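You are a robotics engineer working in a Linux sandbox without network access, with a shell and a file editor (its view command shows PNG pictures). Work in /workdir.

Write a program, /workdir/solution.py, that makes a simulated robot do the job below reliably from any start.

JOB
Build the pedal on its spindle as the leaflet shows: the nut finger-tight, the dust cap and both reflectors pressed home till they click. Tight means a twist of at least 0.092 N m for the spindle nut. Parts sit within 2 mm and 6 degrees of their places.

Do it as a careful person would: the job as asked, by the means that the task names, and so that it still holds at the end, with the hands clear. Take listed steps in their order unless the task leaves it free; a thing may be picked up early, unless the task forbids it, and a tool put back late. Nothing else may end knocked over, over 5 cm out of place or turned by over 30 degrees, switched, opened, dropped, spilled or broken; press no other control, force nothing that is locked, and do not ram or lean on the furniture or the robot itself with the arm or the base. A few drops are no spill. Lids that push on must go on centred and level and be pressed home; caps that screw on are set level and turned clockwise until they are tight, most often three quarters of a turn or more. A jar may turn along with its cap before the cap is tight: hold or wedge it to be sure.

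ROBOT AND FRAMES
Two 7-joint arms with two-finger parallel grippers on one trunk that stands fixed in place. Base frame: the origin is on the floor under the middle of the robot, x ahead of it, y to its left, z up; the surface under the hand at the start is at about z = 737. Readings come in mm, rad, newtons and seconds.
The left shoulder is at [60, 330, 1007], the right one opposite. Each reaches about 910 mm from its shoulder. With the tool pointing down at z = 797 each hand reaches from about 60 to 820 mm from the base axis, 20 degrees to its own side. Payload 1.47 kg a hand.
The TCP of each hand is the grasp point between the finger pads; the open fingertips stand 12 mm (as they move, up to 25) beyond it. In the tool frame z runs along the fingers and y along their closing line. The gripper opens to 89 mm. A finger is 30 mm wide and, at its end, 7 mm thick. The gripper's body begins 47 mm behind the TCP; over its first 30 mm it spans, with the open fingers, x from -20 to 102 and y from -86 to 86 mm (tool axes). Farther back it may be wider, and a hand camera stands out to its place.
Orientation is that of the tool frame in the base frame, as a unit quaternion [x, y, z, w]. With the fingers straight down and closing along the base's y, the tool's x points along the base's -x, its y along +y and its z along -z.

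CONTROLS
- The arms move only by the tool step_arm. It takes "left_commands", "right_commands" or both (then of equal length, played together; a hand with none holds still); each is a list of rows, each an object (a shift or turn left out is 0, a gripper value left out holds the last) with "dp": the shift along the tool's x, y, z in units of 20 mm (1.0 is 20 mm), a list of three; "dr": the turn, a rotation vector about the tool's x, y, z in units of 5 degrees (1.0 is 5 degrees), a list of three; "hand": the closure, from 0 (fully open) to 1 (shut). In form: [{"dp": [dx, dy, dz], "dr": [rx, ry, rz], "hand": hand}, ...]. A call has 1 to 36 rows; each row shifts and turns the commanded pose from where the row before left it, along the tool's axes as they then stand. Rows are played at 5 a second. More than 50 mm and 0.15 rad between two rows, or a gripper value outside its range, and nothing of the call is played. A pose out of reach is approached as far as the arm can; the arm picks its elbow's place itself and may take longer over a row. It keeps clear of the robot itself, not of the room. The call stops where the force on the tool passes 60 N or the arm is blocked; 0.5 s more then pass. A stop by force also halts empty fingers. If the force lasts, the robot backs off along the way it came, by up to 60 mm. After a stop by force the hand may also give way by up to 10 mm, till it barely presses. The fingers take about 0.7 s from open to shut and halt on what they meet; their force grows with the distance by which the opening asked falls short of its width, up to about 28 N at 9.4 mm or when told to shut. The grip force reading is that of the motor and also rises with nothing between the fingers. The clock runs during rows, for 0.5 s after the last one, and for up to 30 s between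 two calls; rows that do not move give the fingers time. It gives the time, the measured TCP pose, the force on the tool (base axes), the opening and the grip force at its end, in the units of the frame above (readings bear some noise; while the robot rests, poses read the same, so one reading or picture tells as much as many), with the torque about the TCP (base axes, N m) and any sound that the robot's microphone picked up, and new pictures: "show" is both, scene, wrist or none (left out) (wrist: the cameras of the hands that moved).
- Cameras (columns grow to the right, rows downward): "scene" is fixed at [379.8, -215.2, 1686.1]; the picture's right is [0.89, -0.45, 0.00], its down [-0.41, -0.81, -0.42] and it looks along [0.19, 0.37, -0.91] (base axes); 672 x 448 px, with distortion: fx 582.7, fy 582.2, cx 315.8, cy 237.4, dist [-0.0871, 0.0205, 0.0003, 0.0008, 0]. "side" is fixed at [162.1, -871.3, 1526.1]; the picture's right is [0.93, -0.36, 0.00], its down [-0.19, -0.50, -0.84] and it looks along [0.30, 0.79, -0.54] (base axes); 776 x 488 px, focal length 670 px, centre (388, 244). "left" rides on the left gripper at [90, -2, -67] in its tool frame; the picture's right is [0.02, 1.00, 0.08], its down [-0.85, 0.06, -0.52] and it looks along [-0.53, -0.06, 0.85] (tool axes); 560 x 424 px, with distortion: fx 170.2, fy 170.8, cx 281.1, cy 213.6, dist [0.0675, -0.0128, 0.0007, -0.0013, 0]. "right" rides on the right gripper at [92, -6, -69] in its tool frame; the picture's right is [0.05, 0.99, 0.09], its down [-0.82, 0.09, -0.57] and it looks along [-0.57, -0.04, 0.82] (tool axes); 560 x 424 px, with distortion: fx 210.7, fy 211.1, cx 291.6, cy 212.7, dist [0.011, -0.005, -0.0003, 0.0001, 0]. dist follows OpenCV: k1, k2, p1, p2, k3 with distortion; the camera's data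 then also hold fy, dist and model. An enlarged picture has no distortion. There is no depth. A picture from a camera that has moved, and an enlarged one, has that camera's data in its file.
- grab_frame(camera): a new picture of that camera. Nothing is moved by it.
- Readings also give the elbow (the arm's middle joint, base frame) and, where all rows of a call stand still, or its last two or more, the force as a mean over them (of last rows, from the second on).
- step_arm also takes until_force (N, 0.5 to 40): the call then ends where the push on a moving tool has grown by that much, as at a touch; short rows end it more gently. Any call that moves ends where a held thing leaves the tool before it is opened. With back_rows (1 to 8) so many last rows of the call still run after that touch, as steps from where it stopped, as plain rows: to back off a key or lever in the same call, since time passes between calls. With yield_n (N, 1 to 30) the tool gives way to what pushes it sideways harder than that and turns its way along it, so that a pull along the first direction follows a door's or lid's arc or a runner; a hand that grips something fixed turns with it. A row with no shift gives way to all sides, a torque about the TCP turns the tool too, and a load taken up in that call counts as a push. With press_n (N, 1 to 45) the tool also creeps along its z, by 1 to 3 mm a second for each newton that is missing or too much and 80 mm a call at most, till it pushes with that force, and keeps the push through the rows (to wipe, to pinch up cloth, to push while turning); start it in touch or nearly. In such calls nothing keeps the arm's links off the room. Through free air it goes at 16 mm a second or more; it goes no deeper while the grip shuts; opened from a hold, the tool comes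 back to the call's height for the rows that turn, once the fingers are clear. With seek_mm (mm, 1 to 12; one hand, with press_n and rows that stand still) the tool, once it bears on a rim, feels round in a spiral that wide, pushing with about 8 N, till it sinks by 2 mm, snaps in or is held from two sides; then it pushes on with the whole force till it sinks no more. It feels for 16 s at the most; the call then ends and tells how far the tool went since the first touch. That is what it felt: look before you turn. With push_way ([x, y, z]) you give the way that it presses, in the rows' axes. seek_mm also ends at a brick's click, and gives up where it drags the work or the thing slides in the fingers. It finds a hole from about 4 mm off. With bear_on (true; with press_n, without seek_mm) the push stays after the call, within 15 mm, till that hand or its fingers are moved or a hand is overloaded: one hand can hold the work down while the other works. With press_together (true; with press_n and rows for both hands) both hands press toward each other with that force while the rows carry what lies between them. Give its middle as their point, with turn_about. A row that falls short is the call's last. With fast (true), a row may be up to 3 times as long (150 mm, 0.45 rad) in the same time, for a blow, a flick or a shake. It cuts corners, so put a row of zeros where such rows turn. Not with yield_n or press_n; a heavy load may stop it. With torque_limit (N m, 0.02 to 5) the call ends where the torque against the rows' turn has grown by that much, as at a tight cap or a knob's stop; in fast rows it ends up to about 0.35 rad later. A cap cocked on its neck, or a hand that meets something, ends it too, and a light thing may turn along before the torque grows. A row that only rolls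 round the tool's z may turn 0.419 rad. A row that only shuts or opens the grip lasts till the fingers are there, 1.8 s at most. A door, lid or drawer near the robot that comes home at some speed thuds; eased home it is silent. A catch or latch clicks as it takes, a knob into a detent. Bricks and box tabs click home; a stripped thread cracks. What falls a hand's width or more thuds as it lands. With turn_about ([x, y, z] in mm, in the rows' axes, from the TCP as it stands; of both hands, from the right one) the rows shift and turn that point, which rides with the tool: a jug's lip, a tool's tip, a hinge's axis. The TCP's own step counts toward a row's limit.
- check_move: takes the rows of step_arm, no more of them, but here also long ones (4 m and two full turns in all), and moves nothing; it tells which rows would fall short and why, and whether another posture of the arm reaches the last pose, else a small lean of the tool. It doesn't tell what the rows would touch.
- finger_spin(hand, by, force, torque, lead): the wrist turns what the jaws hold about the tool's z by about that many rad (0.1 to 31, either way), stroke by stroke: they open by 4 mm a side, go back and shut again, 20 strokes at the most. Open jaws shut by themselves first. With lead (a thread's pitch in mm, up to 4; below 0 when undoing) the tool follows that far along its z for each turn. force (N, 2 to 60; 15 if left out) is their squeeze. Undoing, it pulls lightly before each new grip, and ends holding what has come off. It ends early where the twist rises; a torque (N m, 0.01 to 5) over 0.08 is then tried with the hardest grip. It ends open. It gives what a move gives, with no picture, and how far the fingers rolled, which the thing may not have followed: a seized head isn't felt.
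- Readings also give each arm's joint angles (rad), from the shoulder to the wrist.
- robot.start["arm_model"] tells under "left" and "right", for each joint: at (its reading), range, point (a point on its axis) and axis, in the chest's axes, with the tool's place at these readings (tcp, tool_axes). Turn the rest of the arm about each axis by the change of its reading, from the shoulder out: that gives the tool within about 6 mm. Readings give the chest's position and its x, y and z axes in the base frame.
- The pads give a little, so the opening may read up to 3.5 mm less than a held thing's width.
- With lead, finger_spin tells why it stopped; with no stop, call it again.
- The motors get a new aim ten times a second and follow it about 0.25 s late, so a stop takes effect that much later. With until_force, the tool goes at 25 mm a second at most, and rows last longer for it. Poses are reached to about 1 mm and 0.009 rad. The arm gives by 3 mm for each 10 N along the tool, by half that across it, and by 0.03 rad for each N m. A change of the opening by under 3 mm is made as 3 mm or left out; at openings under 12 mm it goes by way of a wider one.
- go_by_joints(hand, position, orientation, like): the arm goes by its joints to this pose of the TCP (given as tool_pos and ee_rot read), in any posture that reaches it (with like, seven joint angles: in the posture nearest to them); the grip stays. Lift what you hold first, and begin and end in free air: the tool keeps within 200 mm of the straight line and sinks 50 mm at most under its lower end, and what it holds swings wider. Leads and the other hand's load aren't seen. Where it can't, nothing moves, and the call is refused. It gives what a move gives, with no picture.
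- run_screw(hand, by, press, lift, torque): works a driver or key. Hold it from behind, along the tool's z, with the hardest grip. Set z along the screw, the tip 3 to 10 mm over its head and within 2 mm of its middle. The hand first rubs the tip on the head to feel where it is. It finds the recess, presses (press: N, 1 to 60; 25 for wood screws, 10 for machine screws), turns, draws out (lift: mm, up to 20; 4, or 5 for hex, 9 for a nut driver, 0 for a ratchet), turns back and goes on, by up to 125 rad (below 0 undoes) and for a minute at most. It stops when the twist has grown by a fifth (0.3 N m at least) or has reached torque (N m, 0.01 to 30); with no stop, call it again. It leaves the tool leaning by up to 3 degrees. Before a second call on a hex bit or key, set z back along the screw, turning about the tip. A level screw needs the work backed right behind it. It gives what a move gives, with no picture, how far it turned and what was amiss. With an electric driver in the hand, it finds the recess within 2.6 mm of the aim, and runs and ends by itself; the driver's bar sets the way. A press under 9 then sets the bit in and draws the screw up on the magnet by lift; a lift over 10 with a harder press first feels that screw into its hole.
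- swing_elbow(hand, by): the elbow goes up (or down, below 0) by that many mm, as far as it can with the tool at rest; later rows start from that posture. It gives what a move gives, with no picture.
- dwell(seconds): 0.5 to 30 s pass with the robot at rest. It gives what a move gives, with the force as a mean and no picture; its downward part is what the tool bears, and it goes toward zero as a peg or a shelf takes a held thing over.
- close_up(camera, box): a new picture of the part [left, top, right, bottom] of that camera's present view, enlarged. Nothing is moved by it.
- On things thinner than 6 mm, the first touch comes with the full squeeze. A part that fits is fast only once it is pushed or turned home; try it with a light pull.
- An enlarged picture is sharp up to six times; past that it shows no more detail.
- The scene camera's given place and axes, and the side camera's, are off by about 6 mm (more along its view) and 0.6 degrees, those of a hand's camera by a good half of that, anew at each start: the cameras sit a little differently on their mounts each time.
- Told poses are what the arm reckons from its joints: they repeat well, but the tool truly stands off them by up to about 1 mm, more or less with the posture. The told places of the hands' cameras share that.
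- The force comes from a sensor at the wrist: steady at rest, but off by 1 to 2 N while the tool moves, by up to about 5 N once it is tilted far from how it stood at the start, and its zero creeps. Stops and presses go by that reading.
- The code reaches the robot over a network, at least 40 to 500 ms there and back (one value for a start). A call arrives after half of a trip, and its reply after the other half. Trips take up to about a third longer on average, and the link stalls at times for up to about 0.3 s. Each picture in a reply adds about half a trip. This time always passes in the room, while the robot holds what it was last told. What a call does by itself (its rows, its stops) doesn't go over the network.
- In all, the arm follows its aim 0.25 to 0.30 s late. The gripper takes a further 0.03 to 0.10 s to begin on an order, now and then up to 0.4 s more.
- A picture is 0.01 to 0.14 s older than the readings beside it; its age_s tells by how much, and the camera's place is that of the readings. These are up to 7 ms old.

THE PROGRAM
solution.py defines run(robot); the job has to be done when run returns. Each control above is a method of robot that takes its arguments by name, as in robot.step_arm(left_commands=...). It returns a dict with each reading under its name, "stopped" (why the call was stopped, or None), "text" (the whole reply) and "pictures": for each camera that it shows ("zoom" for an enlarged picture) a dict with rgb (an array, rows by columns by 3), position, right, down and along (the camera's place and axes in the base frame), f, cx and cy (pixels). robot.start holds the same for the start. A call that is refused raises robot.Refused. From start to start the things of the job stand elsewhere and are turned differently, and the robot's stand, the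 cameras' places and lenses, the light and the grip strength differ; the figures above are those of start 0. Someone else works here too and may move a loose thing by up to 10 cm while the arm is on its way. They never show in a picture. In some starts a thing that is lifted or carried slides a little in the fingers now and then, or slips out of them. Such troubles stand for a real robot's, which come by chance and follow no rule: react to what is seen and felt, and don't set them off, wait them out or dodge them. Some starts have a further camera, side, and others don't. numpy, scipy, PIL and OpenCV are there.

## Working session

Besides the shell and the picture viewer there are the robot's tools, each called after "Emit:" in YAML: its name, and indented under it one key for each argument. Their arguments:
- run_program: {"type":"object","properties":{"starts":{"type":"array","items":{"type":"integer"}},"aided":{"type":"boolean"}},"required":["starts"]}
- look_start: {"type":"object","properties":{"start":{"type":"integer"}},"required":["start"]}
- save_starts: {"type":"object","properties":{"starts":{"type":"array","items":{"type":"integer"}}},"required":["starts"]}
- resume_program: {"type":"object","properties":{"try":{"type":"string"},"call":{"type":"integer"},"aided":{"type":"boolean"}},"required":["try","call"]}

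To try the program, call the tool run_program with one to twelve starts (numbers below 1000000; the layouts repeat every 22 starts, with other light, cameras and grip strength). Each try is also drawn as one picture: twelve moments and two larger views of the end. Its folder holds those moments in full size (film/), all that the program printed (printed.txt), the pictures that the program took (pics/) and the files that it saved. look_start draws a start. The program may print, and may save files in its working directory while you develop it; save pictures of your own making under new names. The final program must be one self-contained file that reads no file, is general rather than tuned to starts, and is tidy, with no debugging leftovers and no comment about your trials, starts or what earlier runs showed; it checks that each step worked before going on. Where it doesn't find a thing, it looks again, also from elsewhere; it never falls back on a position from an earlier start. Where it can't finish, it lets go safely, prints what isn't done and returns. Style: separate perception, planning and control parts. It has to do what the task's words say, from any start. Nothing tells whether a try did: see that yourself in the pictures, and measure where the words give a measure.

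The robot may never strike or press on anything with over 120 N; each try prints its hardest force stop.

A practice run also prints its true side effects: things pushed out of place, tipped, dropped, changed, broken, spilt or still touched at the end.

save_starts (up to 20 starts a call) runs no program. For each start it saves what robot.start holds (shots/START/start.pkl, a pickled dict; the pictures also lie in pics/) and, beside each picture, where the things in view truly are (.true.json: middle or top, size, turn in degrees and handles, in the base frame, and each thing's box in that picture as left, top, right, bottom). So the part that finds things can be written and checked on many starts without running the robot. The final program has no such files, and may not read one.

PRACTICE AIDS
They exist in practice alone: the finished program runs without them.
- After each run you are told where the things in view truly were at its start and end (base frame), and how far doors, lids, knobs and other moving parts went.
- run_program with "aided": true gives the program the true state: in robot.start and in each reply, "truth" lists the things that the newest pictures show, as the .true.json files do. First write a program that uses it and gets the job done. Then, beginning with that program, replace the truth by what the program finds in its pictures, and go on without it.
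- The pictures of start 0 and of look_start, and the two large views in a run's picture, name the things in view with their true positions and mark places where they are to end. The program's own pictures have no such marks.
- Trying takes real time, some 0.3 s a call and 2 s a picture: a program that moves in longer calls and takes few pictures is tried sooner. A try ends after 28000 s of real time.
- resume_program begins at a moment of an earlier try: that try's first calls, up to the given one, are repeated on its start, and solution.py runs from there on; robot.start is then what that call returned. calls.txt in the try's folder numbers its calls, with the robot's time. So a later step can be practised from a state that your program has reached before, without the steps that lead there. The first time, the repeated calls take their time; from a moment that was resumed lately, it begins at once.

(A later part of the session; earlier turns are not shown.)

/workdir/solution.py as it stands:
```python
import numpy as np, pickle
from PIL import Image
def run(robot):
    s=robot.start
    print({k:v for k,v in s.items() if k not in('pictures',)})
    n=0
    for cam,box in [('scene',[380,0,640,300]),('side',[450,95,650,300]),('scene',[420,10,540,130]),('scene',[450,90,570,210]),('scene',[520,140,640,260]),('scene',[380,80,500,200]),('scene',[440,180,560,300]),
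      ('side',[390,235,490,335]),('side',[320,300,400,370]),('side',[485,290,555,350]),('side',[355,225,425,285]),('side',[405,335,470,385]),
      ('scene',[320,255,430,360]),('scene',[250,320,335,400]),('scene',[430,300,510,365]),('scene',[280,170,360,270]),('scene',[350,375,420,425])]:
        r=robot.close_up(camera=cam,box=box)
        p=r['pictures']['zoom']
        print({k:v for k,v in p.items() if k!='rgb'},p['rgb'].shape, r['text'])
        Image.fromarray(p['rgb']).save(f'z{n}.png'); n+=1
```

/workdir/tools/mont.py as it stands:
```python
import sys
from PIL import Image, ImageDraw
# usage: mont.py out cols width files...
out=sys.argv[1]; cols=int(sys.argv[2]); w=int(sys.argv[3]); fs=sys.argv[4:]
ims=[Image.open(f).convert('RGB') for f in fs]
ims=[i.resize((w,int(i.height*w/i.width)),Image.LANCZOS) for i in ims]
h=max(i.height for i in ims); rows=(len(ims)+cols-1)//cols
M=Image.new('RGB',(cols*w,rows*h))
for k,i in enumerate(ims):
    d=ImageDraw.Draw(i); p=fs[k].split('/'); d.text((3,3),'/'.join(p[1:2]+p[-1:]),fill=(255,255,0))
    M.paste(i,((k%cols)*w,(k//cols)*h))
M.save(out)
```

View /tmp/m.png

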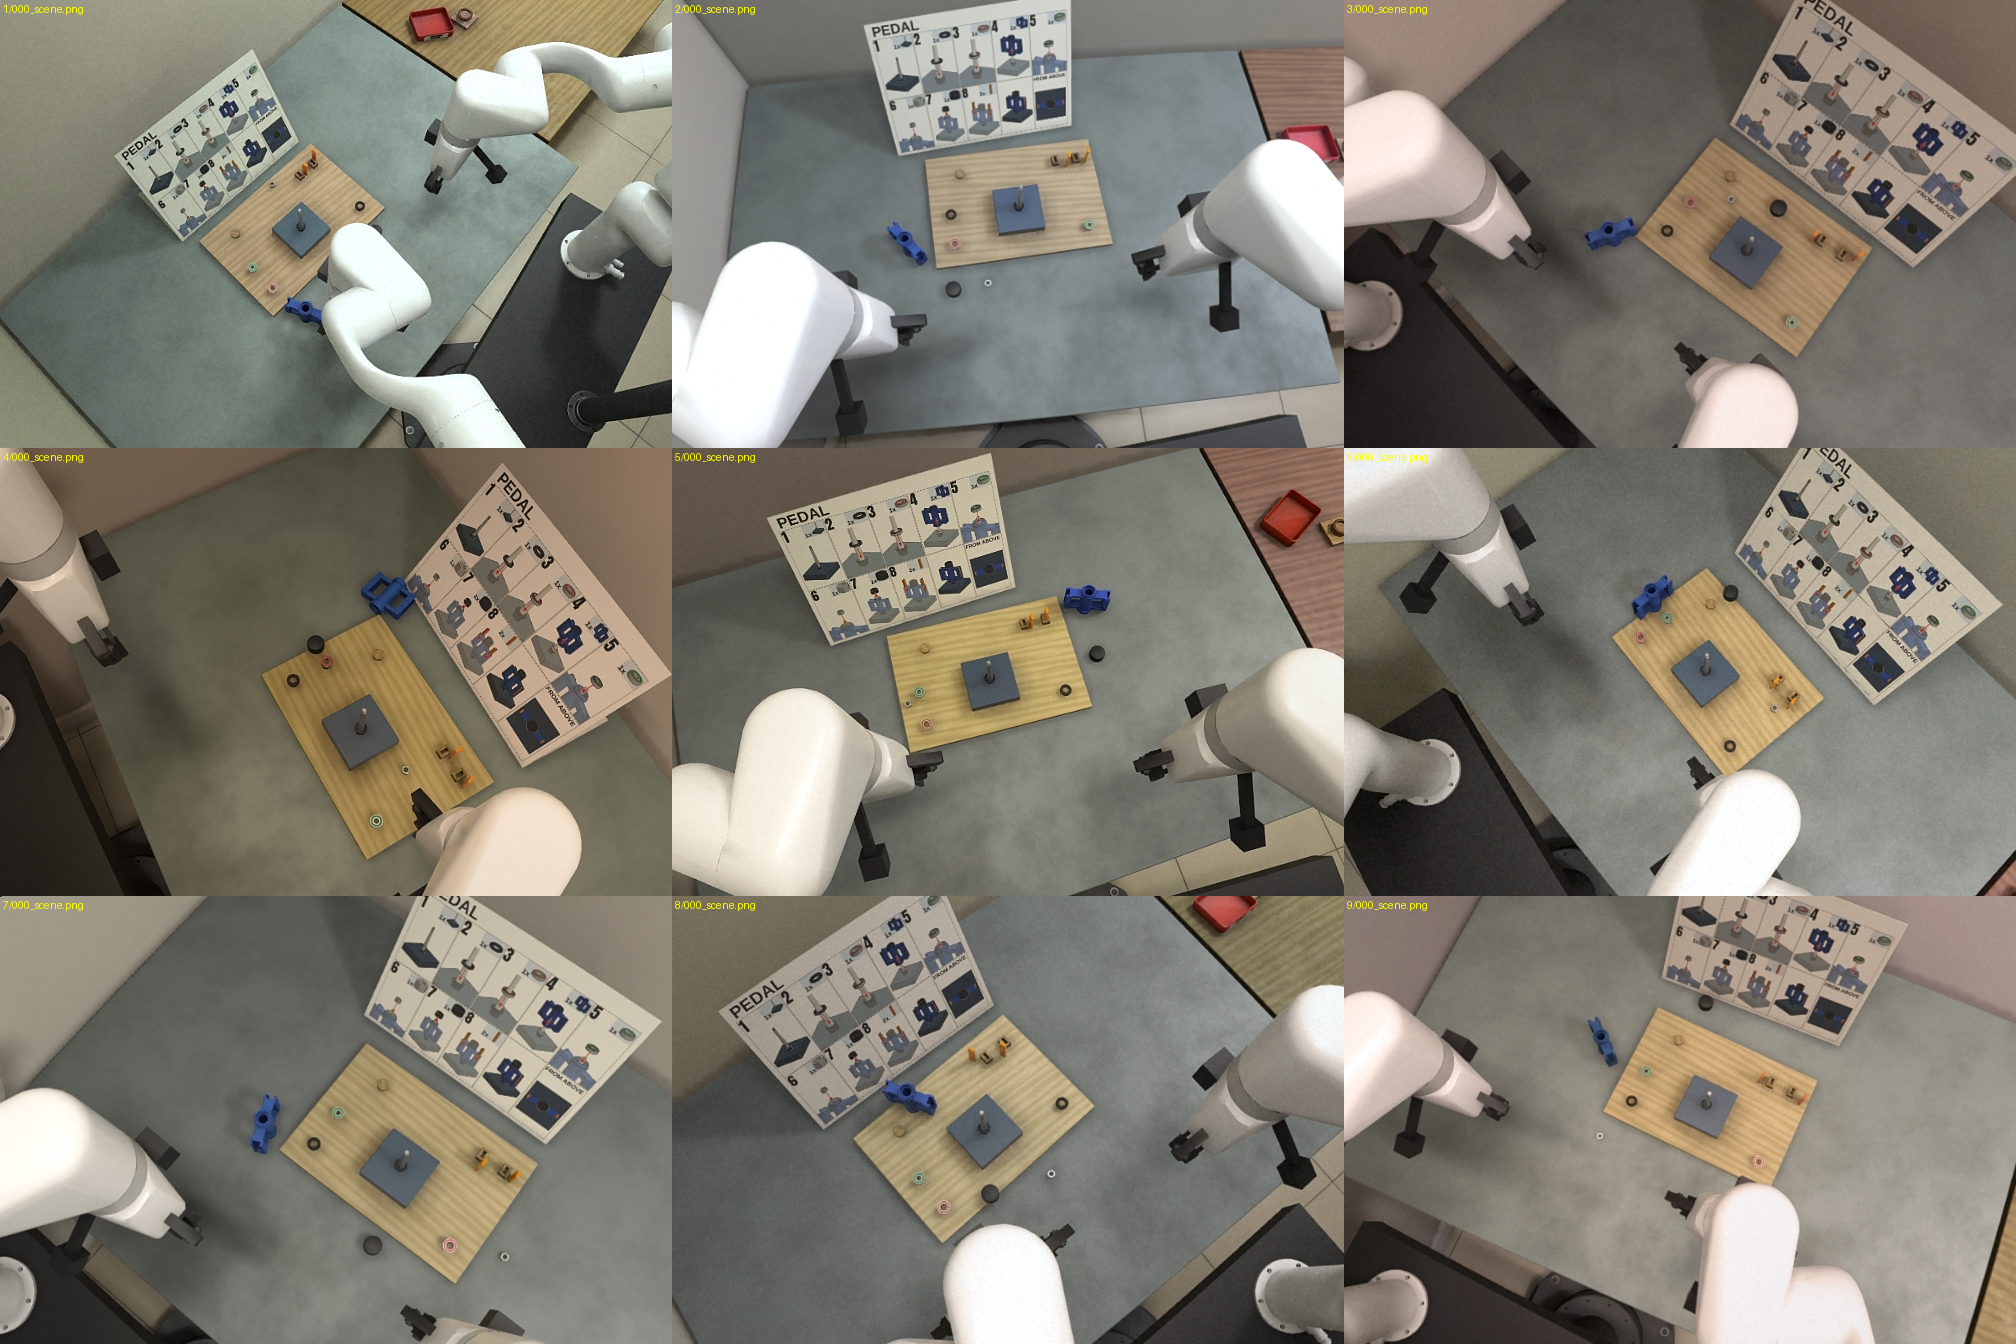

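View /tmp/m2.png

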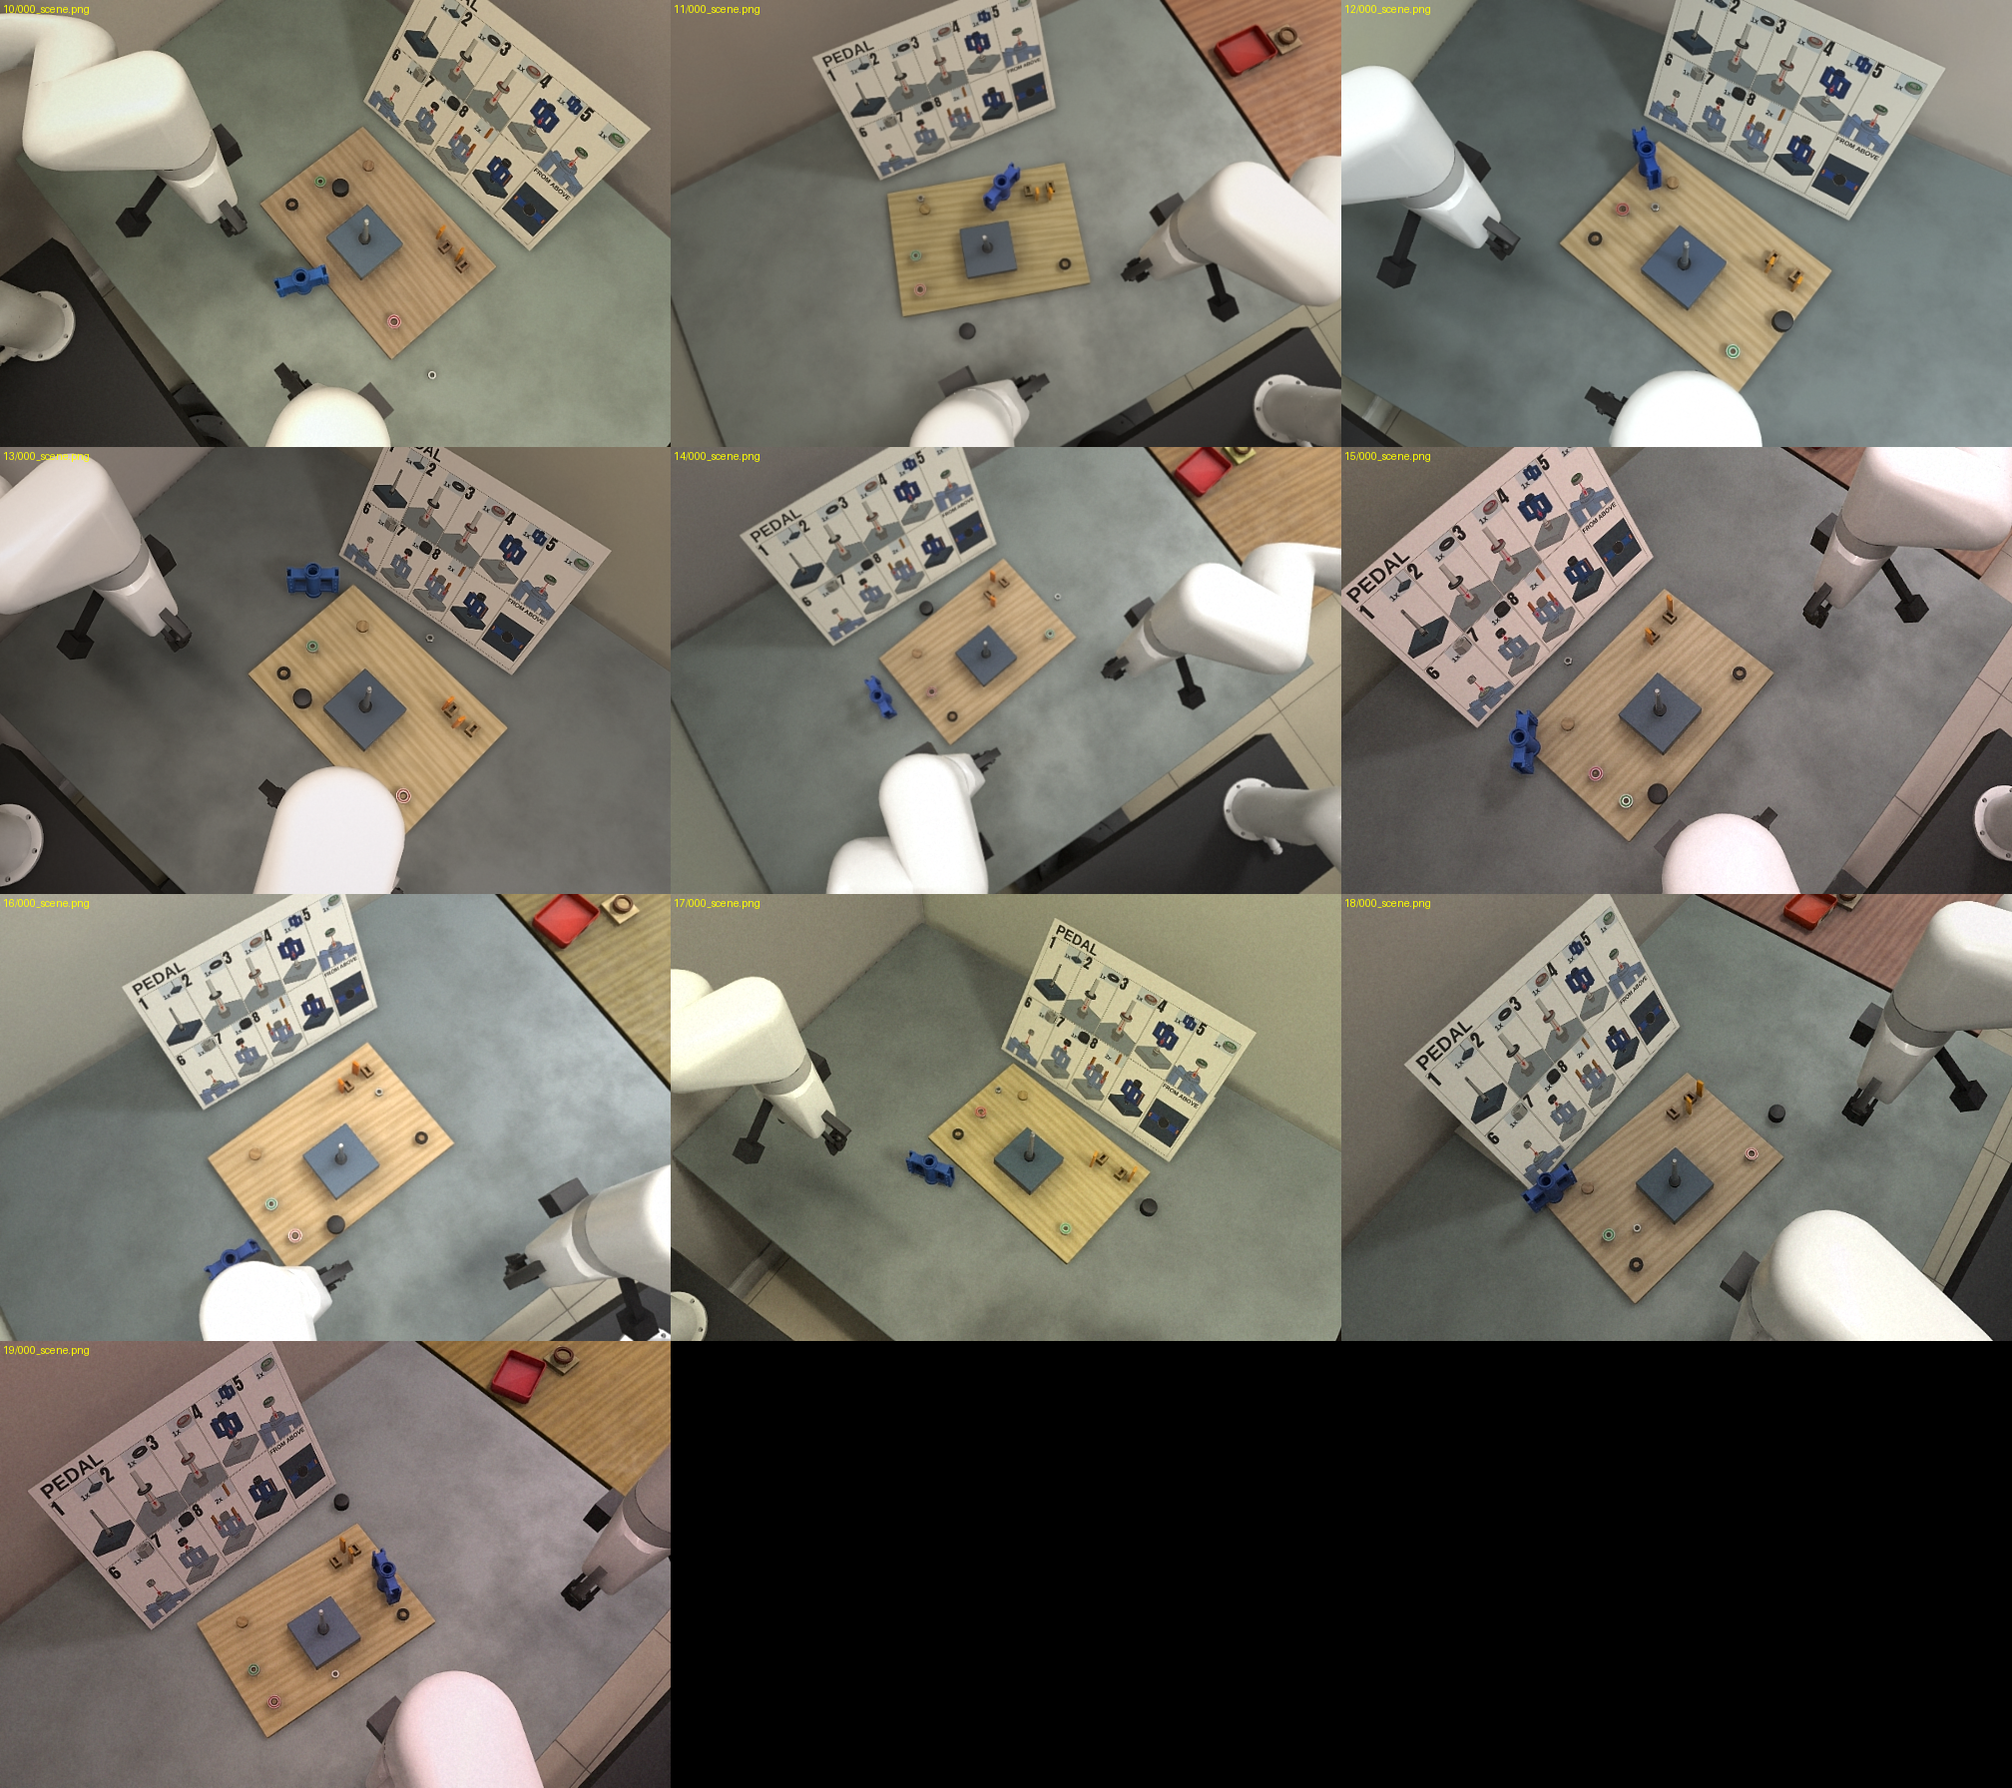

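```bash
cd /workdir; mkdir -p dev; cat > dev/base.py <<'EOF'
import numpy as np, pickle, time
from PIL import Image
from scipy.spatial.transform import Rotation as Rot
np.set_printoptions(precision=2, suppress=True, linewidth=200)
DOWN=np.diag([-1.,1,-1])
def Rz(a): return Rot.from_euler('z',a,degrees=True).as_matrix()
def Ry(a): return Rot.from_euler('y',a,degrees=True).as_matrix()
def Rx(a): return Rot.from_euler('x',a,degrees=True).as_matrix()
class B:
    def __init__(s,robot):
        s.r=robot; s.st=robot.start; s.n=0; s.shots=[]
    def pose(s,h): return np.array(s.st[h+'_tool_pos']),Rot.from_quat(s.st[h+'_ee_rot']).as_matrix()
    def upd(s,r):
        if 'left_tool_pos' in r or 'right_tool_pos' in r: s.st={**s.st,**r}
        return r
    def rows(s,p0,R0,p,R,step=30,ang=0.14):
        rv=Rot.from_matrix(R0.T@R).as_rotvec()
        n=max(1,int(np.ceil(max(np.linalg.norm(p-p0)/step,np.linalg.norm(rv)/ang))))
        out=[];Rc=R0
        for i in range(n):
            out.append({'dp':list(Rc.T@(p-p0)/n/20),'dr':list(np.degrees(rv)/n/5)})
            Rc=Rc@Rot.from_rotvec(rv/n).as_matrix()
        return out
    def step(s,h,rows,**k):
        return s.upd(s.r.step_arm(**{h+'_commands':rows},**k))
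    def go(s,h,p,R=None,step=30,**k):
        p0,R0=s.pose(h); R=R0 if R is None else R; p=np.array(p,float)
        rows=s.rows(p0,R0,p,R,step)
        for i in range(0,len(rows),36):
            r=s.step(h,rows[i:i+36],**k)
            if r['stopped']: break
        s.say(h,'go',p)
        return r
    def say(s,h,tag,p=None):
        r=s.st;q=s.pose(h)[0]
        extra=[l for l in r['text'].split('\n') if not l.startswith(('left_','right_','chest','time_s'))]
        print(tag,h,'t',r['time_s'],q,'' if p is None else q-p,'F',r[h+'_wrist_force'],'T',r[h+'_torque'],'w',r[h+'_gripper_width'],r[h+'_grasp_force'],r['stopped'],extra)
    def grip(s,h,w):
        r=s.step(h,[{'hand':float(np.clip(1-w/89,0,1))}]); s.say(h,f'grip{w}'); return r
    def proj(s,pic,P):
        d=np.array(P,float)-pic['position']; x=d@pic['right']/(d@pic['along']); y=d@pic['down']/(d@pic['along'])
        if 'dist' in pic:
            k1,k2,p1,p2,k3=pic['dist']; r2=x*x+y*y; f=1+k1*r2+k2*r2*r2
            x,y=x*f+2*p1*x*y+p2*(r2+2*x*x),y*f+p1*(r2+2*y*y)+2*p2*x*y
        return np.array([pic['f']*x+pic['cx'],pic.get('fy',pic['f'])*y+pic['cy']])
    def campose(s,cam):
        pic=dict(s.r.start['pictures'][cam]) if cam in s.r.start.get('pictures',{}) and cam not in getattr(s,'ref',{}) else None
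        if not hasattr(s,'ref'): s.ref={}
        if cam not in s.ref:
            if pic is None: pic=dict(s.r.grab_frame(camera=cam)['pictures'][cam]); st=s.st
            else: st=s.r.start
            s.ref[cam]=(pic,st)
        pic,st=s.ref[cam]; pic=dict(pic)
        if cam in('left','right'):
            p0=np.array(st[cam+'_tool_pos']);R0=Rot.from_quat(st[cam+'_ee_rot']).as_matrix();p,R=s.pose(cam);D=R@R0.T
            pic['position']=p+D@(pic['position']-p0)
            for k in('right','down','along'): pic[k]=D@pic[k]
        return pic
    def keep(s,name,pic,cam):
        Image.fromarray(pic['rgb']).save(name+'.png')
        pickle.dump(dict(pic=pic,cam=cam,st={k:v for k,v in s.st.items() if k!='pictures'}),open(name+'.pkl','wb'))
    def zoom(s,cam,P,half,name):
        pic=s.campose(cam); c=s.proj(pic,P); h=half*pic['f']/((np.array(P)-pic['position'])@pic['along'])
        H,W=pic['rgb'].shape[:2]
        box=[max(0,c[0]-h),max(0,c[1]-h),min(W,c[0]+h),min(H,c[1]+h)]
        r=s.r.close_up(camera=cam,box=[int(round(x)) for x in box]); s.keep(name,r['pictures']['zoom'],cam); return r
    def frame(s,cam,name):
        r=s.r.grab_frame(camera=cam); s.keep(name,r['pictures'][cam],cam); return r
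    def truth(s,cams=('side','scene')):
        T={}
        for c in cams:
            for t in s.r.grab_frame(camera=c).get('truth',[]):
                T.setdefault(t['name'],[])
                if t['centre'] not in [u['centre'] for u in T[t['name']]]: T[t['name']].append(t)
        return T
def start_truth(robot):
    T={}
    for t in robot.start['truth']: T.setdefault(t['name'],[]).append(t)
    return T
EOF
cat > dev/e1.py <<'EOF'
def run(robot):
    b=B(robot); T=start_truth(robot); t0=time.time()
    sp=np.array(T['spindle block'][0]['centre']); sp[2]=T['spindle block'][0]['foot_top_z'][1]
    h='left'
    r=b.go(h,[sp[0]-20,sp[1],sp[2]+60],DOWN); print(r['text'])
    print(b.frame(h,'a0')['text'])
    b.zoom(h,sp-[0,0,55],70,'a1')
    b.zoom(h,sp-[0,0,10],20,'a2')
    p=b.pose(h)[0]
    b.zoom('side',p+[0,0,80],150,'g0')
    b.zoom('side',p+[0,0,10],60,'g1')
    b.go('right',[p[0],-200,p[2]+0],Rz(90)@DOWN@Ry(-55))
    b.frame('right','g2')
    b.zoom('right',p+[0,0,20],70,'g3')
    b.grip(h,24)
    b.zoom('right',p+[0,0,20],70,'g4')
    b.zoom('side',p+[0,0,10],60,'g5')
    b.frame(h,'g6')
    b.zoom(h,p-[0,0,15],35,'g7')
    print(robot.check_move(left_commands=[{'dr':[0,0,18]}]))
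    print(robot.check_move(left_commands=[{'dr':[0,0,-18]}]))
    print(robot.check_move(left_commands=[{'dp':[-20,0,0]}]))
    b.go(h,p,Rz(-90)@DOWN); print(b.st['left_joint angles'])
    b.frame('right','g8')
    for w in (24,0,12,40,60,89):
        b.grip(h,w)
        b.zoom('right',p+[0,0,20],70,f'w{w}')
    print('real',time.time()-t0)
    b.go('right',[450,-300,1000],DOWN)
    b.go(h,[700,100,1000],DOWN@Ry(-30))
    b.frame(h,'l0')
    b.zoom(h,[900,150,850],110,'l1')
    b.zoom(h,[900,-50,850],110,'l2')
    c=np.array(T['pedal body'][0]['centre'])
    b.go(h,c+[0,0,100],Rz(-54)@DOWN)
    b.zoom(h,c,60,'b0')
    b.go(h,c+[0,0,100],Rz(-144)@DOWN)
    b.zoom(h,c,60,'b1')
    b.go(h,c+[0,0,100]+Rz(-144)@[90,0,0],Rz(-144)@DOWN)
    b.zoom(h,c+[0,0,25],55,'b2')
    print('real',time.time()-t0)
EOF
cat dev/base.py dev/e1.py > solution.py
```

```text
(no output)
```

Emit:
run_program:
  starts: [2]
  aided: true

```text
start 2: the program ran to its end; ended at 31 s after 42 calls; force stops 0; side effects: none; picture: runs/003_start2/film.png
truly, at the start (base frame, mm): pedal seal middle [673.0, 143.0, 758.0], turned 71.0 degrees; red sealed bearing middle [606.0, 143.0, 759.0], turned -91.0 degrees; pedal body middle [616.0, 237.0, 777.0], turned -144.0 degrees; green sealed bearing middle [603.0, -141.0, 760.0], turned 87.0 degrees; spindle nut middle [518.0, 87.0, 741.0], turned 93.0 degrees; dust cap middle [516.0, 159.0, 747.0], turned 60.0 degrees; pedal reflector middle [754.0, -125.0, 774.0], turned 80.0 degrees; pedal reflector middle [759.0, -168.0, 774.0], turned 72.0 degrees; spindle block middle [659.0, 1.0, 814.0], turned -91.0 degrees; pedal board middle [688.0, 0.0, 750.0], turned -91.0 degrees
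truly, at the end (base frame, mm): pedal seal middle [673.0, 143.0, 758.0], turned 71.0 degrees; red sealed bearing middle [606.0, 143.0, 759.0], turned -91.0 degrees; pedal body middle [616.0, 237.0, 777.0], turned -144.0 degrees; green sealed bearing middle [603.0, -141.0, 760.0], turned 87.0 degrees; spindle nut middle [518.0, 87.0, 741.0], turned 93.0 degrees; dust cap middle [516.0, 159.0, 747.0], turned 60.0 degrees; pedal reflector middle [754.0, -125.0, 774.0], turned 80.0 degrees; pedal reflector middle [759.0, -168.0, 774.0], turned 72.0 degrees; spindle block middle [659.0, 1.0, 814.0], turned -91.0 degrees; pedal board middle [688.0, 0.0, 750.0], turned -91.0 degrees; pedal leaflet middle [942.0, 45.0, 865.0], turned -88.0 degrees
d)', "left joints allow a turn about the tool's z of: [0.0, -6.109]"]
[-0.016, 1.367, 1.812, 0.946, -1.541, 1.885, -3.063]
grip24 left t 15.3 [638.6   0.4 939.4]  F [-0.2, 0.2, -0.2] T [-0.02, -0.03, 0.0] w 24.1 0.0 None ["left joints allow a turn about the tool's z of: [0.0, -6.109]"]
grip0 left t 16.6 [638.6   0.3 939.4]  F [-0.1, 0.2, -0.2] T [-0.02, -0.02, 0.0] w 0.0 22.6 None ["left joints allow a turn about the tool's z of: [0.0, -6.109]"]
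grip12 left t 17.8 [638.5   0.3 939.4]  F [-0.1, 0.3, -0.3] T [-0.04, -0.01, 0.0] w 11.8 0.0 None ["left joints allow a turn about the tool's z of: [0.0, -6.109]"]
grip40 left t 19.0 [638.5   0.3 939.4]  F [-0.2, 0.2, -0.2] T [-0.02, -0.03, 0.01] w 40.0 0.0 None ["left joints allow a turn about the tool's z of: [0.0, -6.109]"]
grip60 left t 20.2 [638.6   0.4 939.4]  F [-0.1, 0.1, -0.3] T [-0.02, -0.02, 0.0] w 59.9 0.1 None ["left joints allow a turn about the tool's z of: [0.0, -6.109]"]
grip89 left t 21.7 [638.5   0.3 939.4]  F [-0.2, 0.3, -0.1] T [-0.05, -0.02, 0.01] w 88.8 0.1 None ["left joints allow a turn about the tool's z of: [0.0, -6.109]"]
real 18.88419270515442
go right t 24.1 [ 449.3 -300.4 1000.4] [-0.7 -0.4  0.4] F [0.4, -0.1, 0.1] T [0.01, 0.06, -0.01] w 88.8 0.0 None ["right joints allow a turn about the tool's z of: [5.934, -1.047]"]
go left t 26.3 [ 698.8  100.  1000.3] [-1.2  0.   0.3] F [-0.8, 0.3, 0.3] T [-0.04, -0.09, -0.03] w 88.8 0.1 None ["left joints allow a turn about the tool's z of: [0.873, -5.585]"]
go left t 29.2 [627.4 221.1 893. ] [ 11.4 -15.9  16. ] F [0.0, 0.1, -0.4] T [-0.01, -0.01, 0.0] w 88.8 0.2 None ['left hand out of reach, approached as far as the arm can: row 8 (row 8: joint 7 at its end (1 is at the shoulder); short by 25.0 mm and 0.14 rad)', "left joints allow a turn about the tool's z of: [0.0, -6.109]"]
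go left t 30.3 [627.5 220.8 893.3] [ 11.5 -16.2  16.3] F [-0.1, -0.1, -0.3] T [0.0, -0.01, 0.0] w 88.8 0.0 None ['left hand out of reach, approached as far as the arm can: row 1 (row 1: joint 7 at its end (1 is at the shoulder); short by 2.0 mm and 0.122 rad)', "left joints allow a turn about the tool's z of: [0.0, -6.109]"]
go left t 31.3 [627.5 220.8 893.3] [84.31 36.7  16.3 ] F [0.0, 0.1, -0.3] T [-0.02, -0.02, 0.0] w 88.8 0.1 None ['left hand out of reach, approached as far as the arm can: row 1 (row 1: joint 7 at its end (1 is at the shoulder); short by 7.0 mm and 0.122 rad)', "left joints allow a turn about the tool's z of: [0.0, -6.109]"]
real 26.379156351089478
```

```bash
cd /workdir; head -c 4500 runs/003_start2/printed.txt; cd runs/003_start2; python3 ../../tools/mont.py /tmp/m.png 3 560 a0.png a1.png a2.png g0.png g3.png g4.png g6.png g7.png g8.png w24.png w0.png w89.png
```

```text
go left t 3.2 [639.1   0.4 939.6] [ 0.1 -0.6  0.6] F [-0.3, 0.1, 0.2] T [-0.02, -0.04, 0.0] w 88.8 0.1 None ["left joints allow a turn about the tool's z of: [0.175, -6.109]"]
time_s: 3.2
left_tool_pos: [639.1, 0.4, 939.6]
left_ee_rot: [-0.001, 1.0, 0.001, -0.001]
left_wrist_force: [-0.3, 0.1, 0.2]
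left_torque: [-0.02, -0.04, 0.0]
left_gripper_width: 88.8
left_grasp_force: 0.1
left_joint angles: [0.89, 0.871, -0.73, 1.002, 0.539, 1.44, -2.854]
left_elbow: [244.0, 158.0, 1165.9]
right_tool_pos: [427.6, -175.5, 1053.6]
right_ee_rot: [-0.003, 1.0, -0.003, 0.002]
right_wrist_force: [-0.1, 0.4, 0.0]
right_torque: [-0.07, -0.03, 0.0]
right_gripper_width: 88.8
right_grasp_force: 0.0
right_joint angles: [1.15, -0.351, -0.634, 2.068, -0.216, 1.365, -2.555]
right_elbow: [63.9, -397.9, 1297.0]
left joints allow a turn about the tool's z of: [0.175, -6.109]
chest position: [-0.1, 0.2, 1007.1]
chest axes: [[1.0, 0.0, 0.0001], [0.0, 1.0, 0.0], [-0.0001, 0.0, 1.0]]
taken
go right t 7.3 [ 558.2 -189.6  982.4] [-80.9  10.4  42.8] F [-0.3, 0.0, -0.2] T [0.01, -0.07, -0.02] w 88.8 0.0 None ['right hand out of reach, approached as far as the arm can: row 9 (row 9: joint 2, 7 at its end (1 is at the shoulder); short by 19.0 mm and 0.14 rad)', "right joints allow a turn about the tool's z of: [6.109, 0.0]"]
grip24 left t 9.3 [638.8  -0.1 938.9]  F [-0.3, -0.1, -0.2] T [0.01, -0.04, 0.0] w 24.1 0.1 None ["left joints allow a turn about the tool's z of: [0.175, -6.109]"]
{'stopped': None, 'text': 'left hand would fall short: row 1 (row 1: joint 7 at its end (1 is at the shoulder); short by 0.0 mm and 0.698 rad; another posture of the arm reaches the last pose)', 'left hand would fall short': 'row 1 (row 1: joint 7 at its end (1 is at the shoulder); short by 0.0 mm and 0.698 rad; another posture of the arm reaches the last pose)', 'truth': [{'name': 'pedal seal', 'centre': [673.0, 143.0, 758.0], 'size': [24.0, 24.0, 4.0], 'yaw': 71.0, 'tilt': 0, 'foot_top_z': [756.0, 760.0]}, {'name': 'red sealed bearing', 'centre': [606.0, 143.0, 759.0], 'size': [24.0, 24.0, 6.0], 'yaw': -91.0, 'tilt': 0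, 'foot_top_z': [756.0, 762.0]}, {'name': 'pedal body', 'centre': [616.0, 237.0, 777.0], 'size': [91.0, 31.0, 81.0], 'yaw': -144.0, 'tilt': 0, 'foot_top_z': [737.0, 817.0]}, {'name': 'green sealed bearing', 'centre': [603.0, -141.0, 760.0], 'size': [22.0, 22.0, 7.0], 'yaw': 87.0, 'tilt': 0, 'foot_top_z': [756.0, 763.0]}, {'name': 'spindle nut', 'centre': [518.0, 87.0, 741.0], 'size': [15.0, 13.0, 9.0], 'yaw': 93.0, 'tilt': 0, 'foot_top_z': [737.0, 746.0]}, {'name': 'dust cap', 'centre': [516.0, 159.0, 747.0], 'size': [32.0, 32.0, 21.0], 'yaw': 60.0, 'tilt': 0, 'foot_top_z': [737.0, 757.0]}, {'name': 'pedal reflector', 'centre': [754.0, -125.0, 774.0], 'size': [5.0, 13.0, 51.0], 'yaw': 80.0, 'tilt': 0, 'foot_top_z': [749.0, 800.0]}, {'name': 'pedal reflector', 'centre': [759.0, -168.0, 774.0], 'size': [5.0, 13.0, 51.0], 'yaw': 72.0, 'tilt': 0, 'foot_top_z': [749.0, 800.0]}, {'name': 'spindle block', 'centre': [659.0, 1.0, 814.0], 'size': [98.0, 98.0, 131.0], 'yaw': -91.0, 'tilt': 0, 'foot_top_z': [749.0, 879.0]}, {'name': 'pedal board', 'centre': [688.0, 0.0, 750.0], 'size': [373.0, 255.0, 26.0], 'yaw': -91.0, 'tilt': 0, 'foot_top_z': [737.0, 762.0]}, {'name': 'pedal leaflet', 'centre': [942.0, 45.0, 865.0], 'size': [405.0, 186.0, 256.0], 'yaw': -88.0, 'tilt': 0, 'foot_top_z': [737.0, 992.0]}], 'pictures': {}}
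{'stopped': None, 'text': 'every row is in reach', 'every row is in reach': '', 'truth': [{'name': 'pedal seal', 'centre': [673.0, 143.0, 758.0], 'size': [24.0, 24.0, 4.0], 'yaw': 71.0, 'tilt': 0, 'foot_top_z': [756.0, 760.0]}, {'name': 'red sealed bearing', 'centre': [606.0, 143.0, 759.0], 'size': [24.0, 24.0, 6.0], 'yaw': -91.0, 'tilt': 0, 'foot_top_z': [756.0, 762.0]}, {'name': 'pedal body', 'centre': [616.0, 237.0, 777.0], 'size': [91.0, 31.0, 81.0], 'yaw': -144.0, 'tilt': 0, 'foot_top_z': [737.0, 817.0]}, {'name': 'green sealed bearing', 'centre': [603.0, -141.0, 760.0], 'size': [22.0, 22.0, 7.0], 'yaw': 87.0, 'tilt': 0, 'foot_top_z': [756.0, 763.0]}, {'name': 'spindle nut', 'centre': [518.0, 87.0, 741.0], 'size': [15.0, 13.0, 9.0], 'yaw': 93.0, 'tilt': 0, 'foot_top_z': [737.0, 746.0]}, {'name': 'dust cap', 'centre': [516.0, 159.0, 747.0], 'size': [32.0, 32.0, 21.0], 'yaw': 60.0, 'tilt': 0, 'foot_top_z': [737.0, 757.0]}, {'name': 'pedal reflector', 'centre': [754.0, -125.0, 774.0], 'size': [5.0, 13.0, 51.0], 'yaw': 80.0, 'tilt': 0, 'foot_top_z': [7
```

View /tmp/m.png

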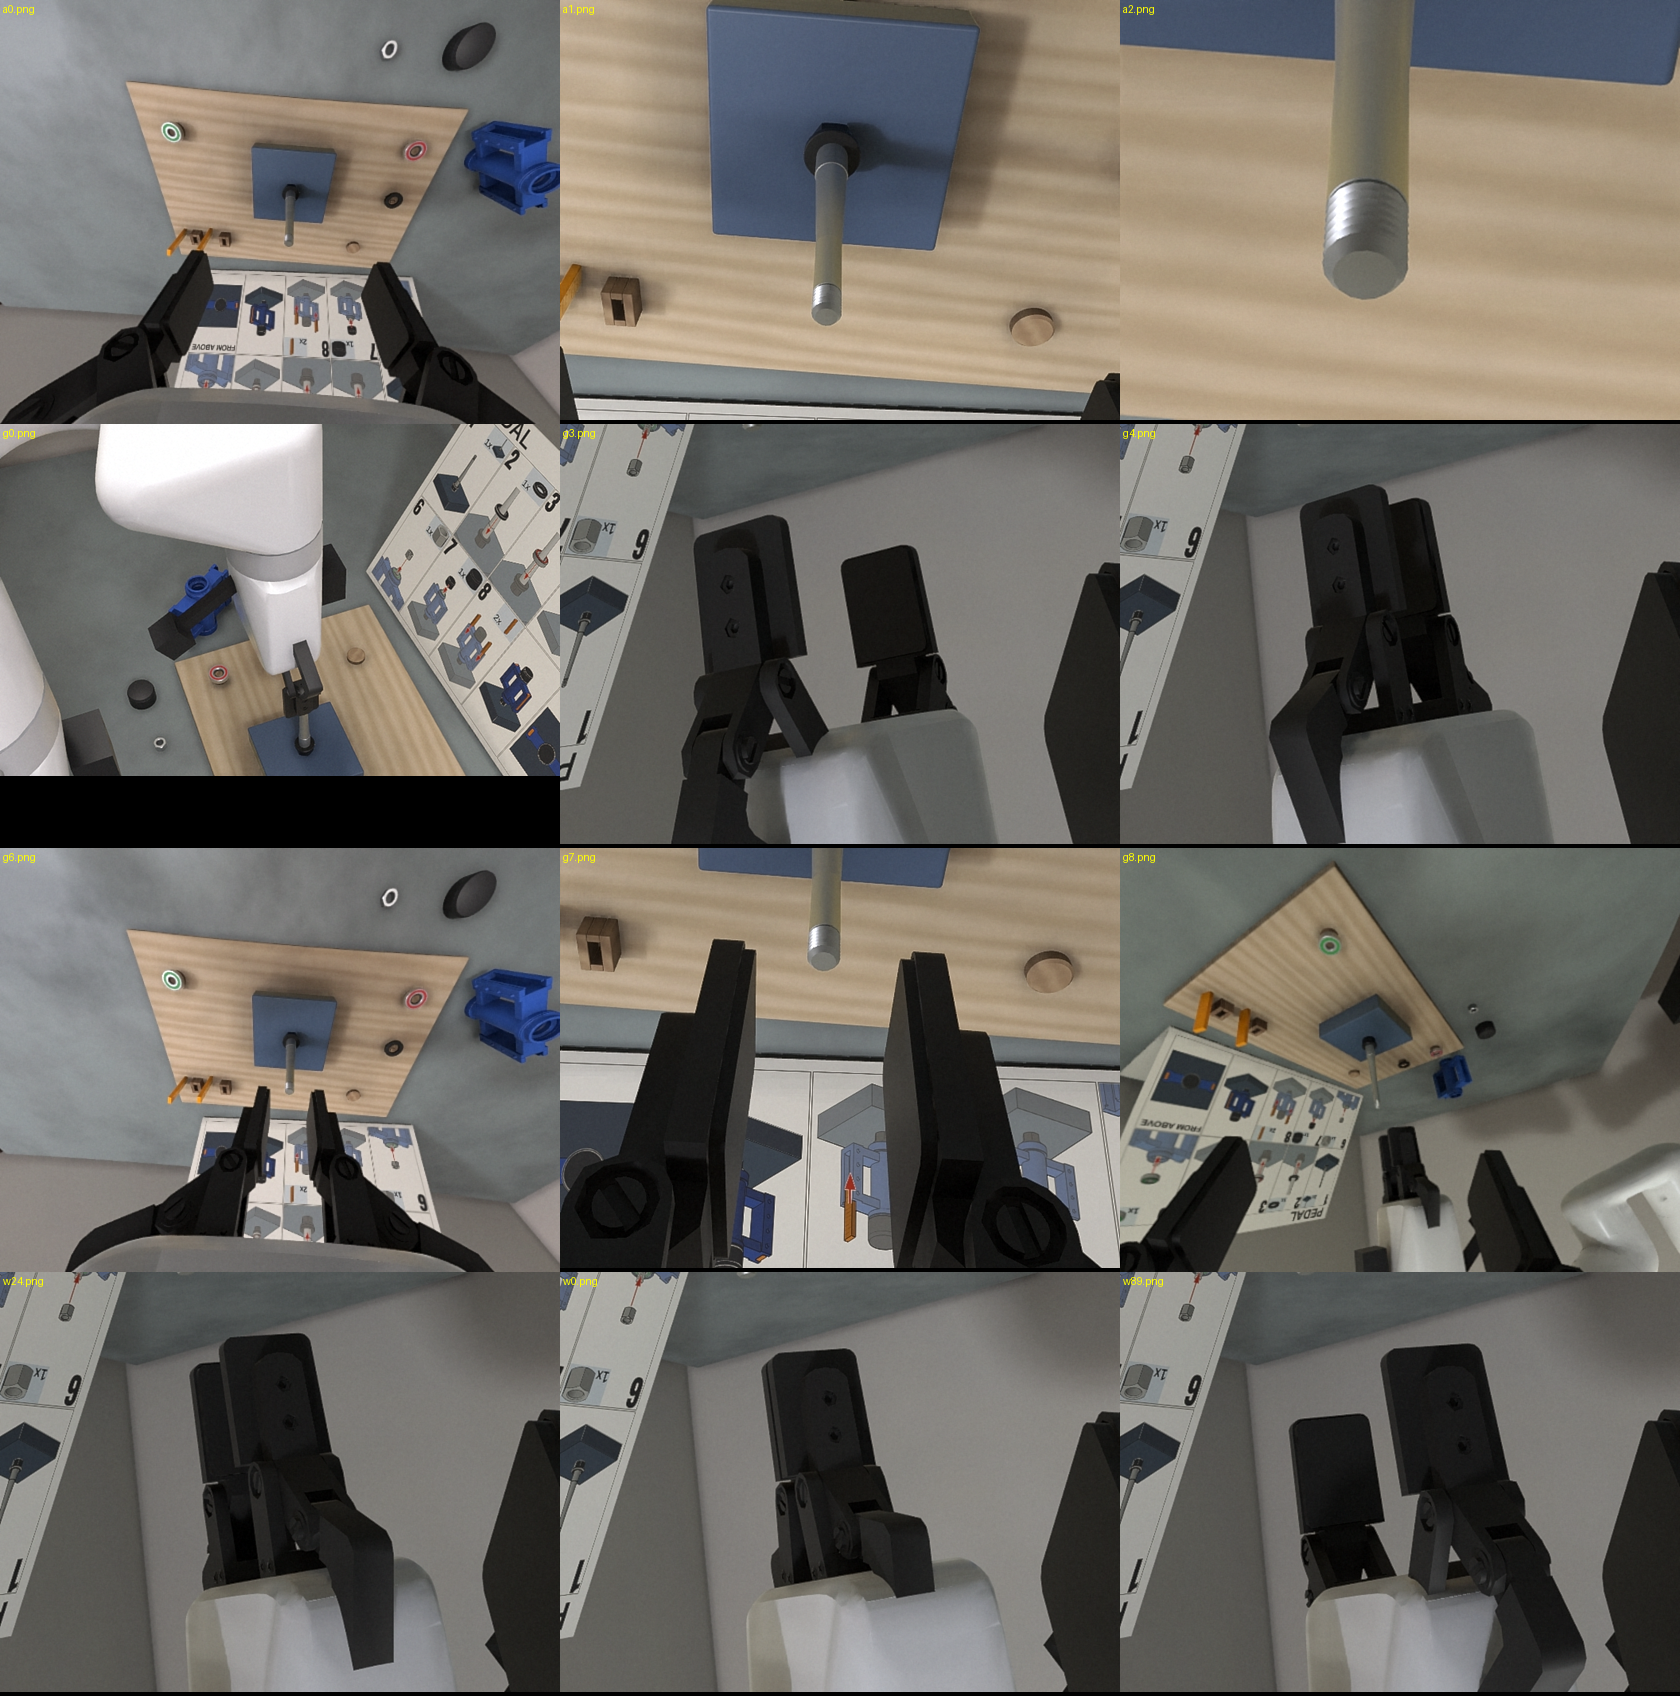

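```bash
cd /workdir/runs/003_start2; python3 ../../tools/mont.py /tmp/m.png 2 800 l1.png l2.png b0.png b2.png
```

```text
(no output)
```

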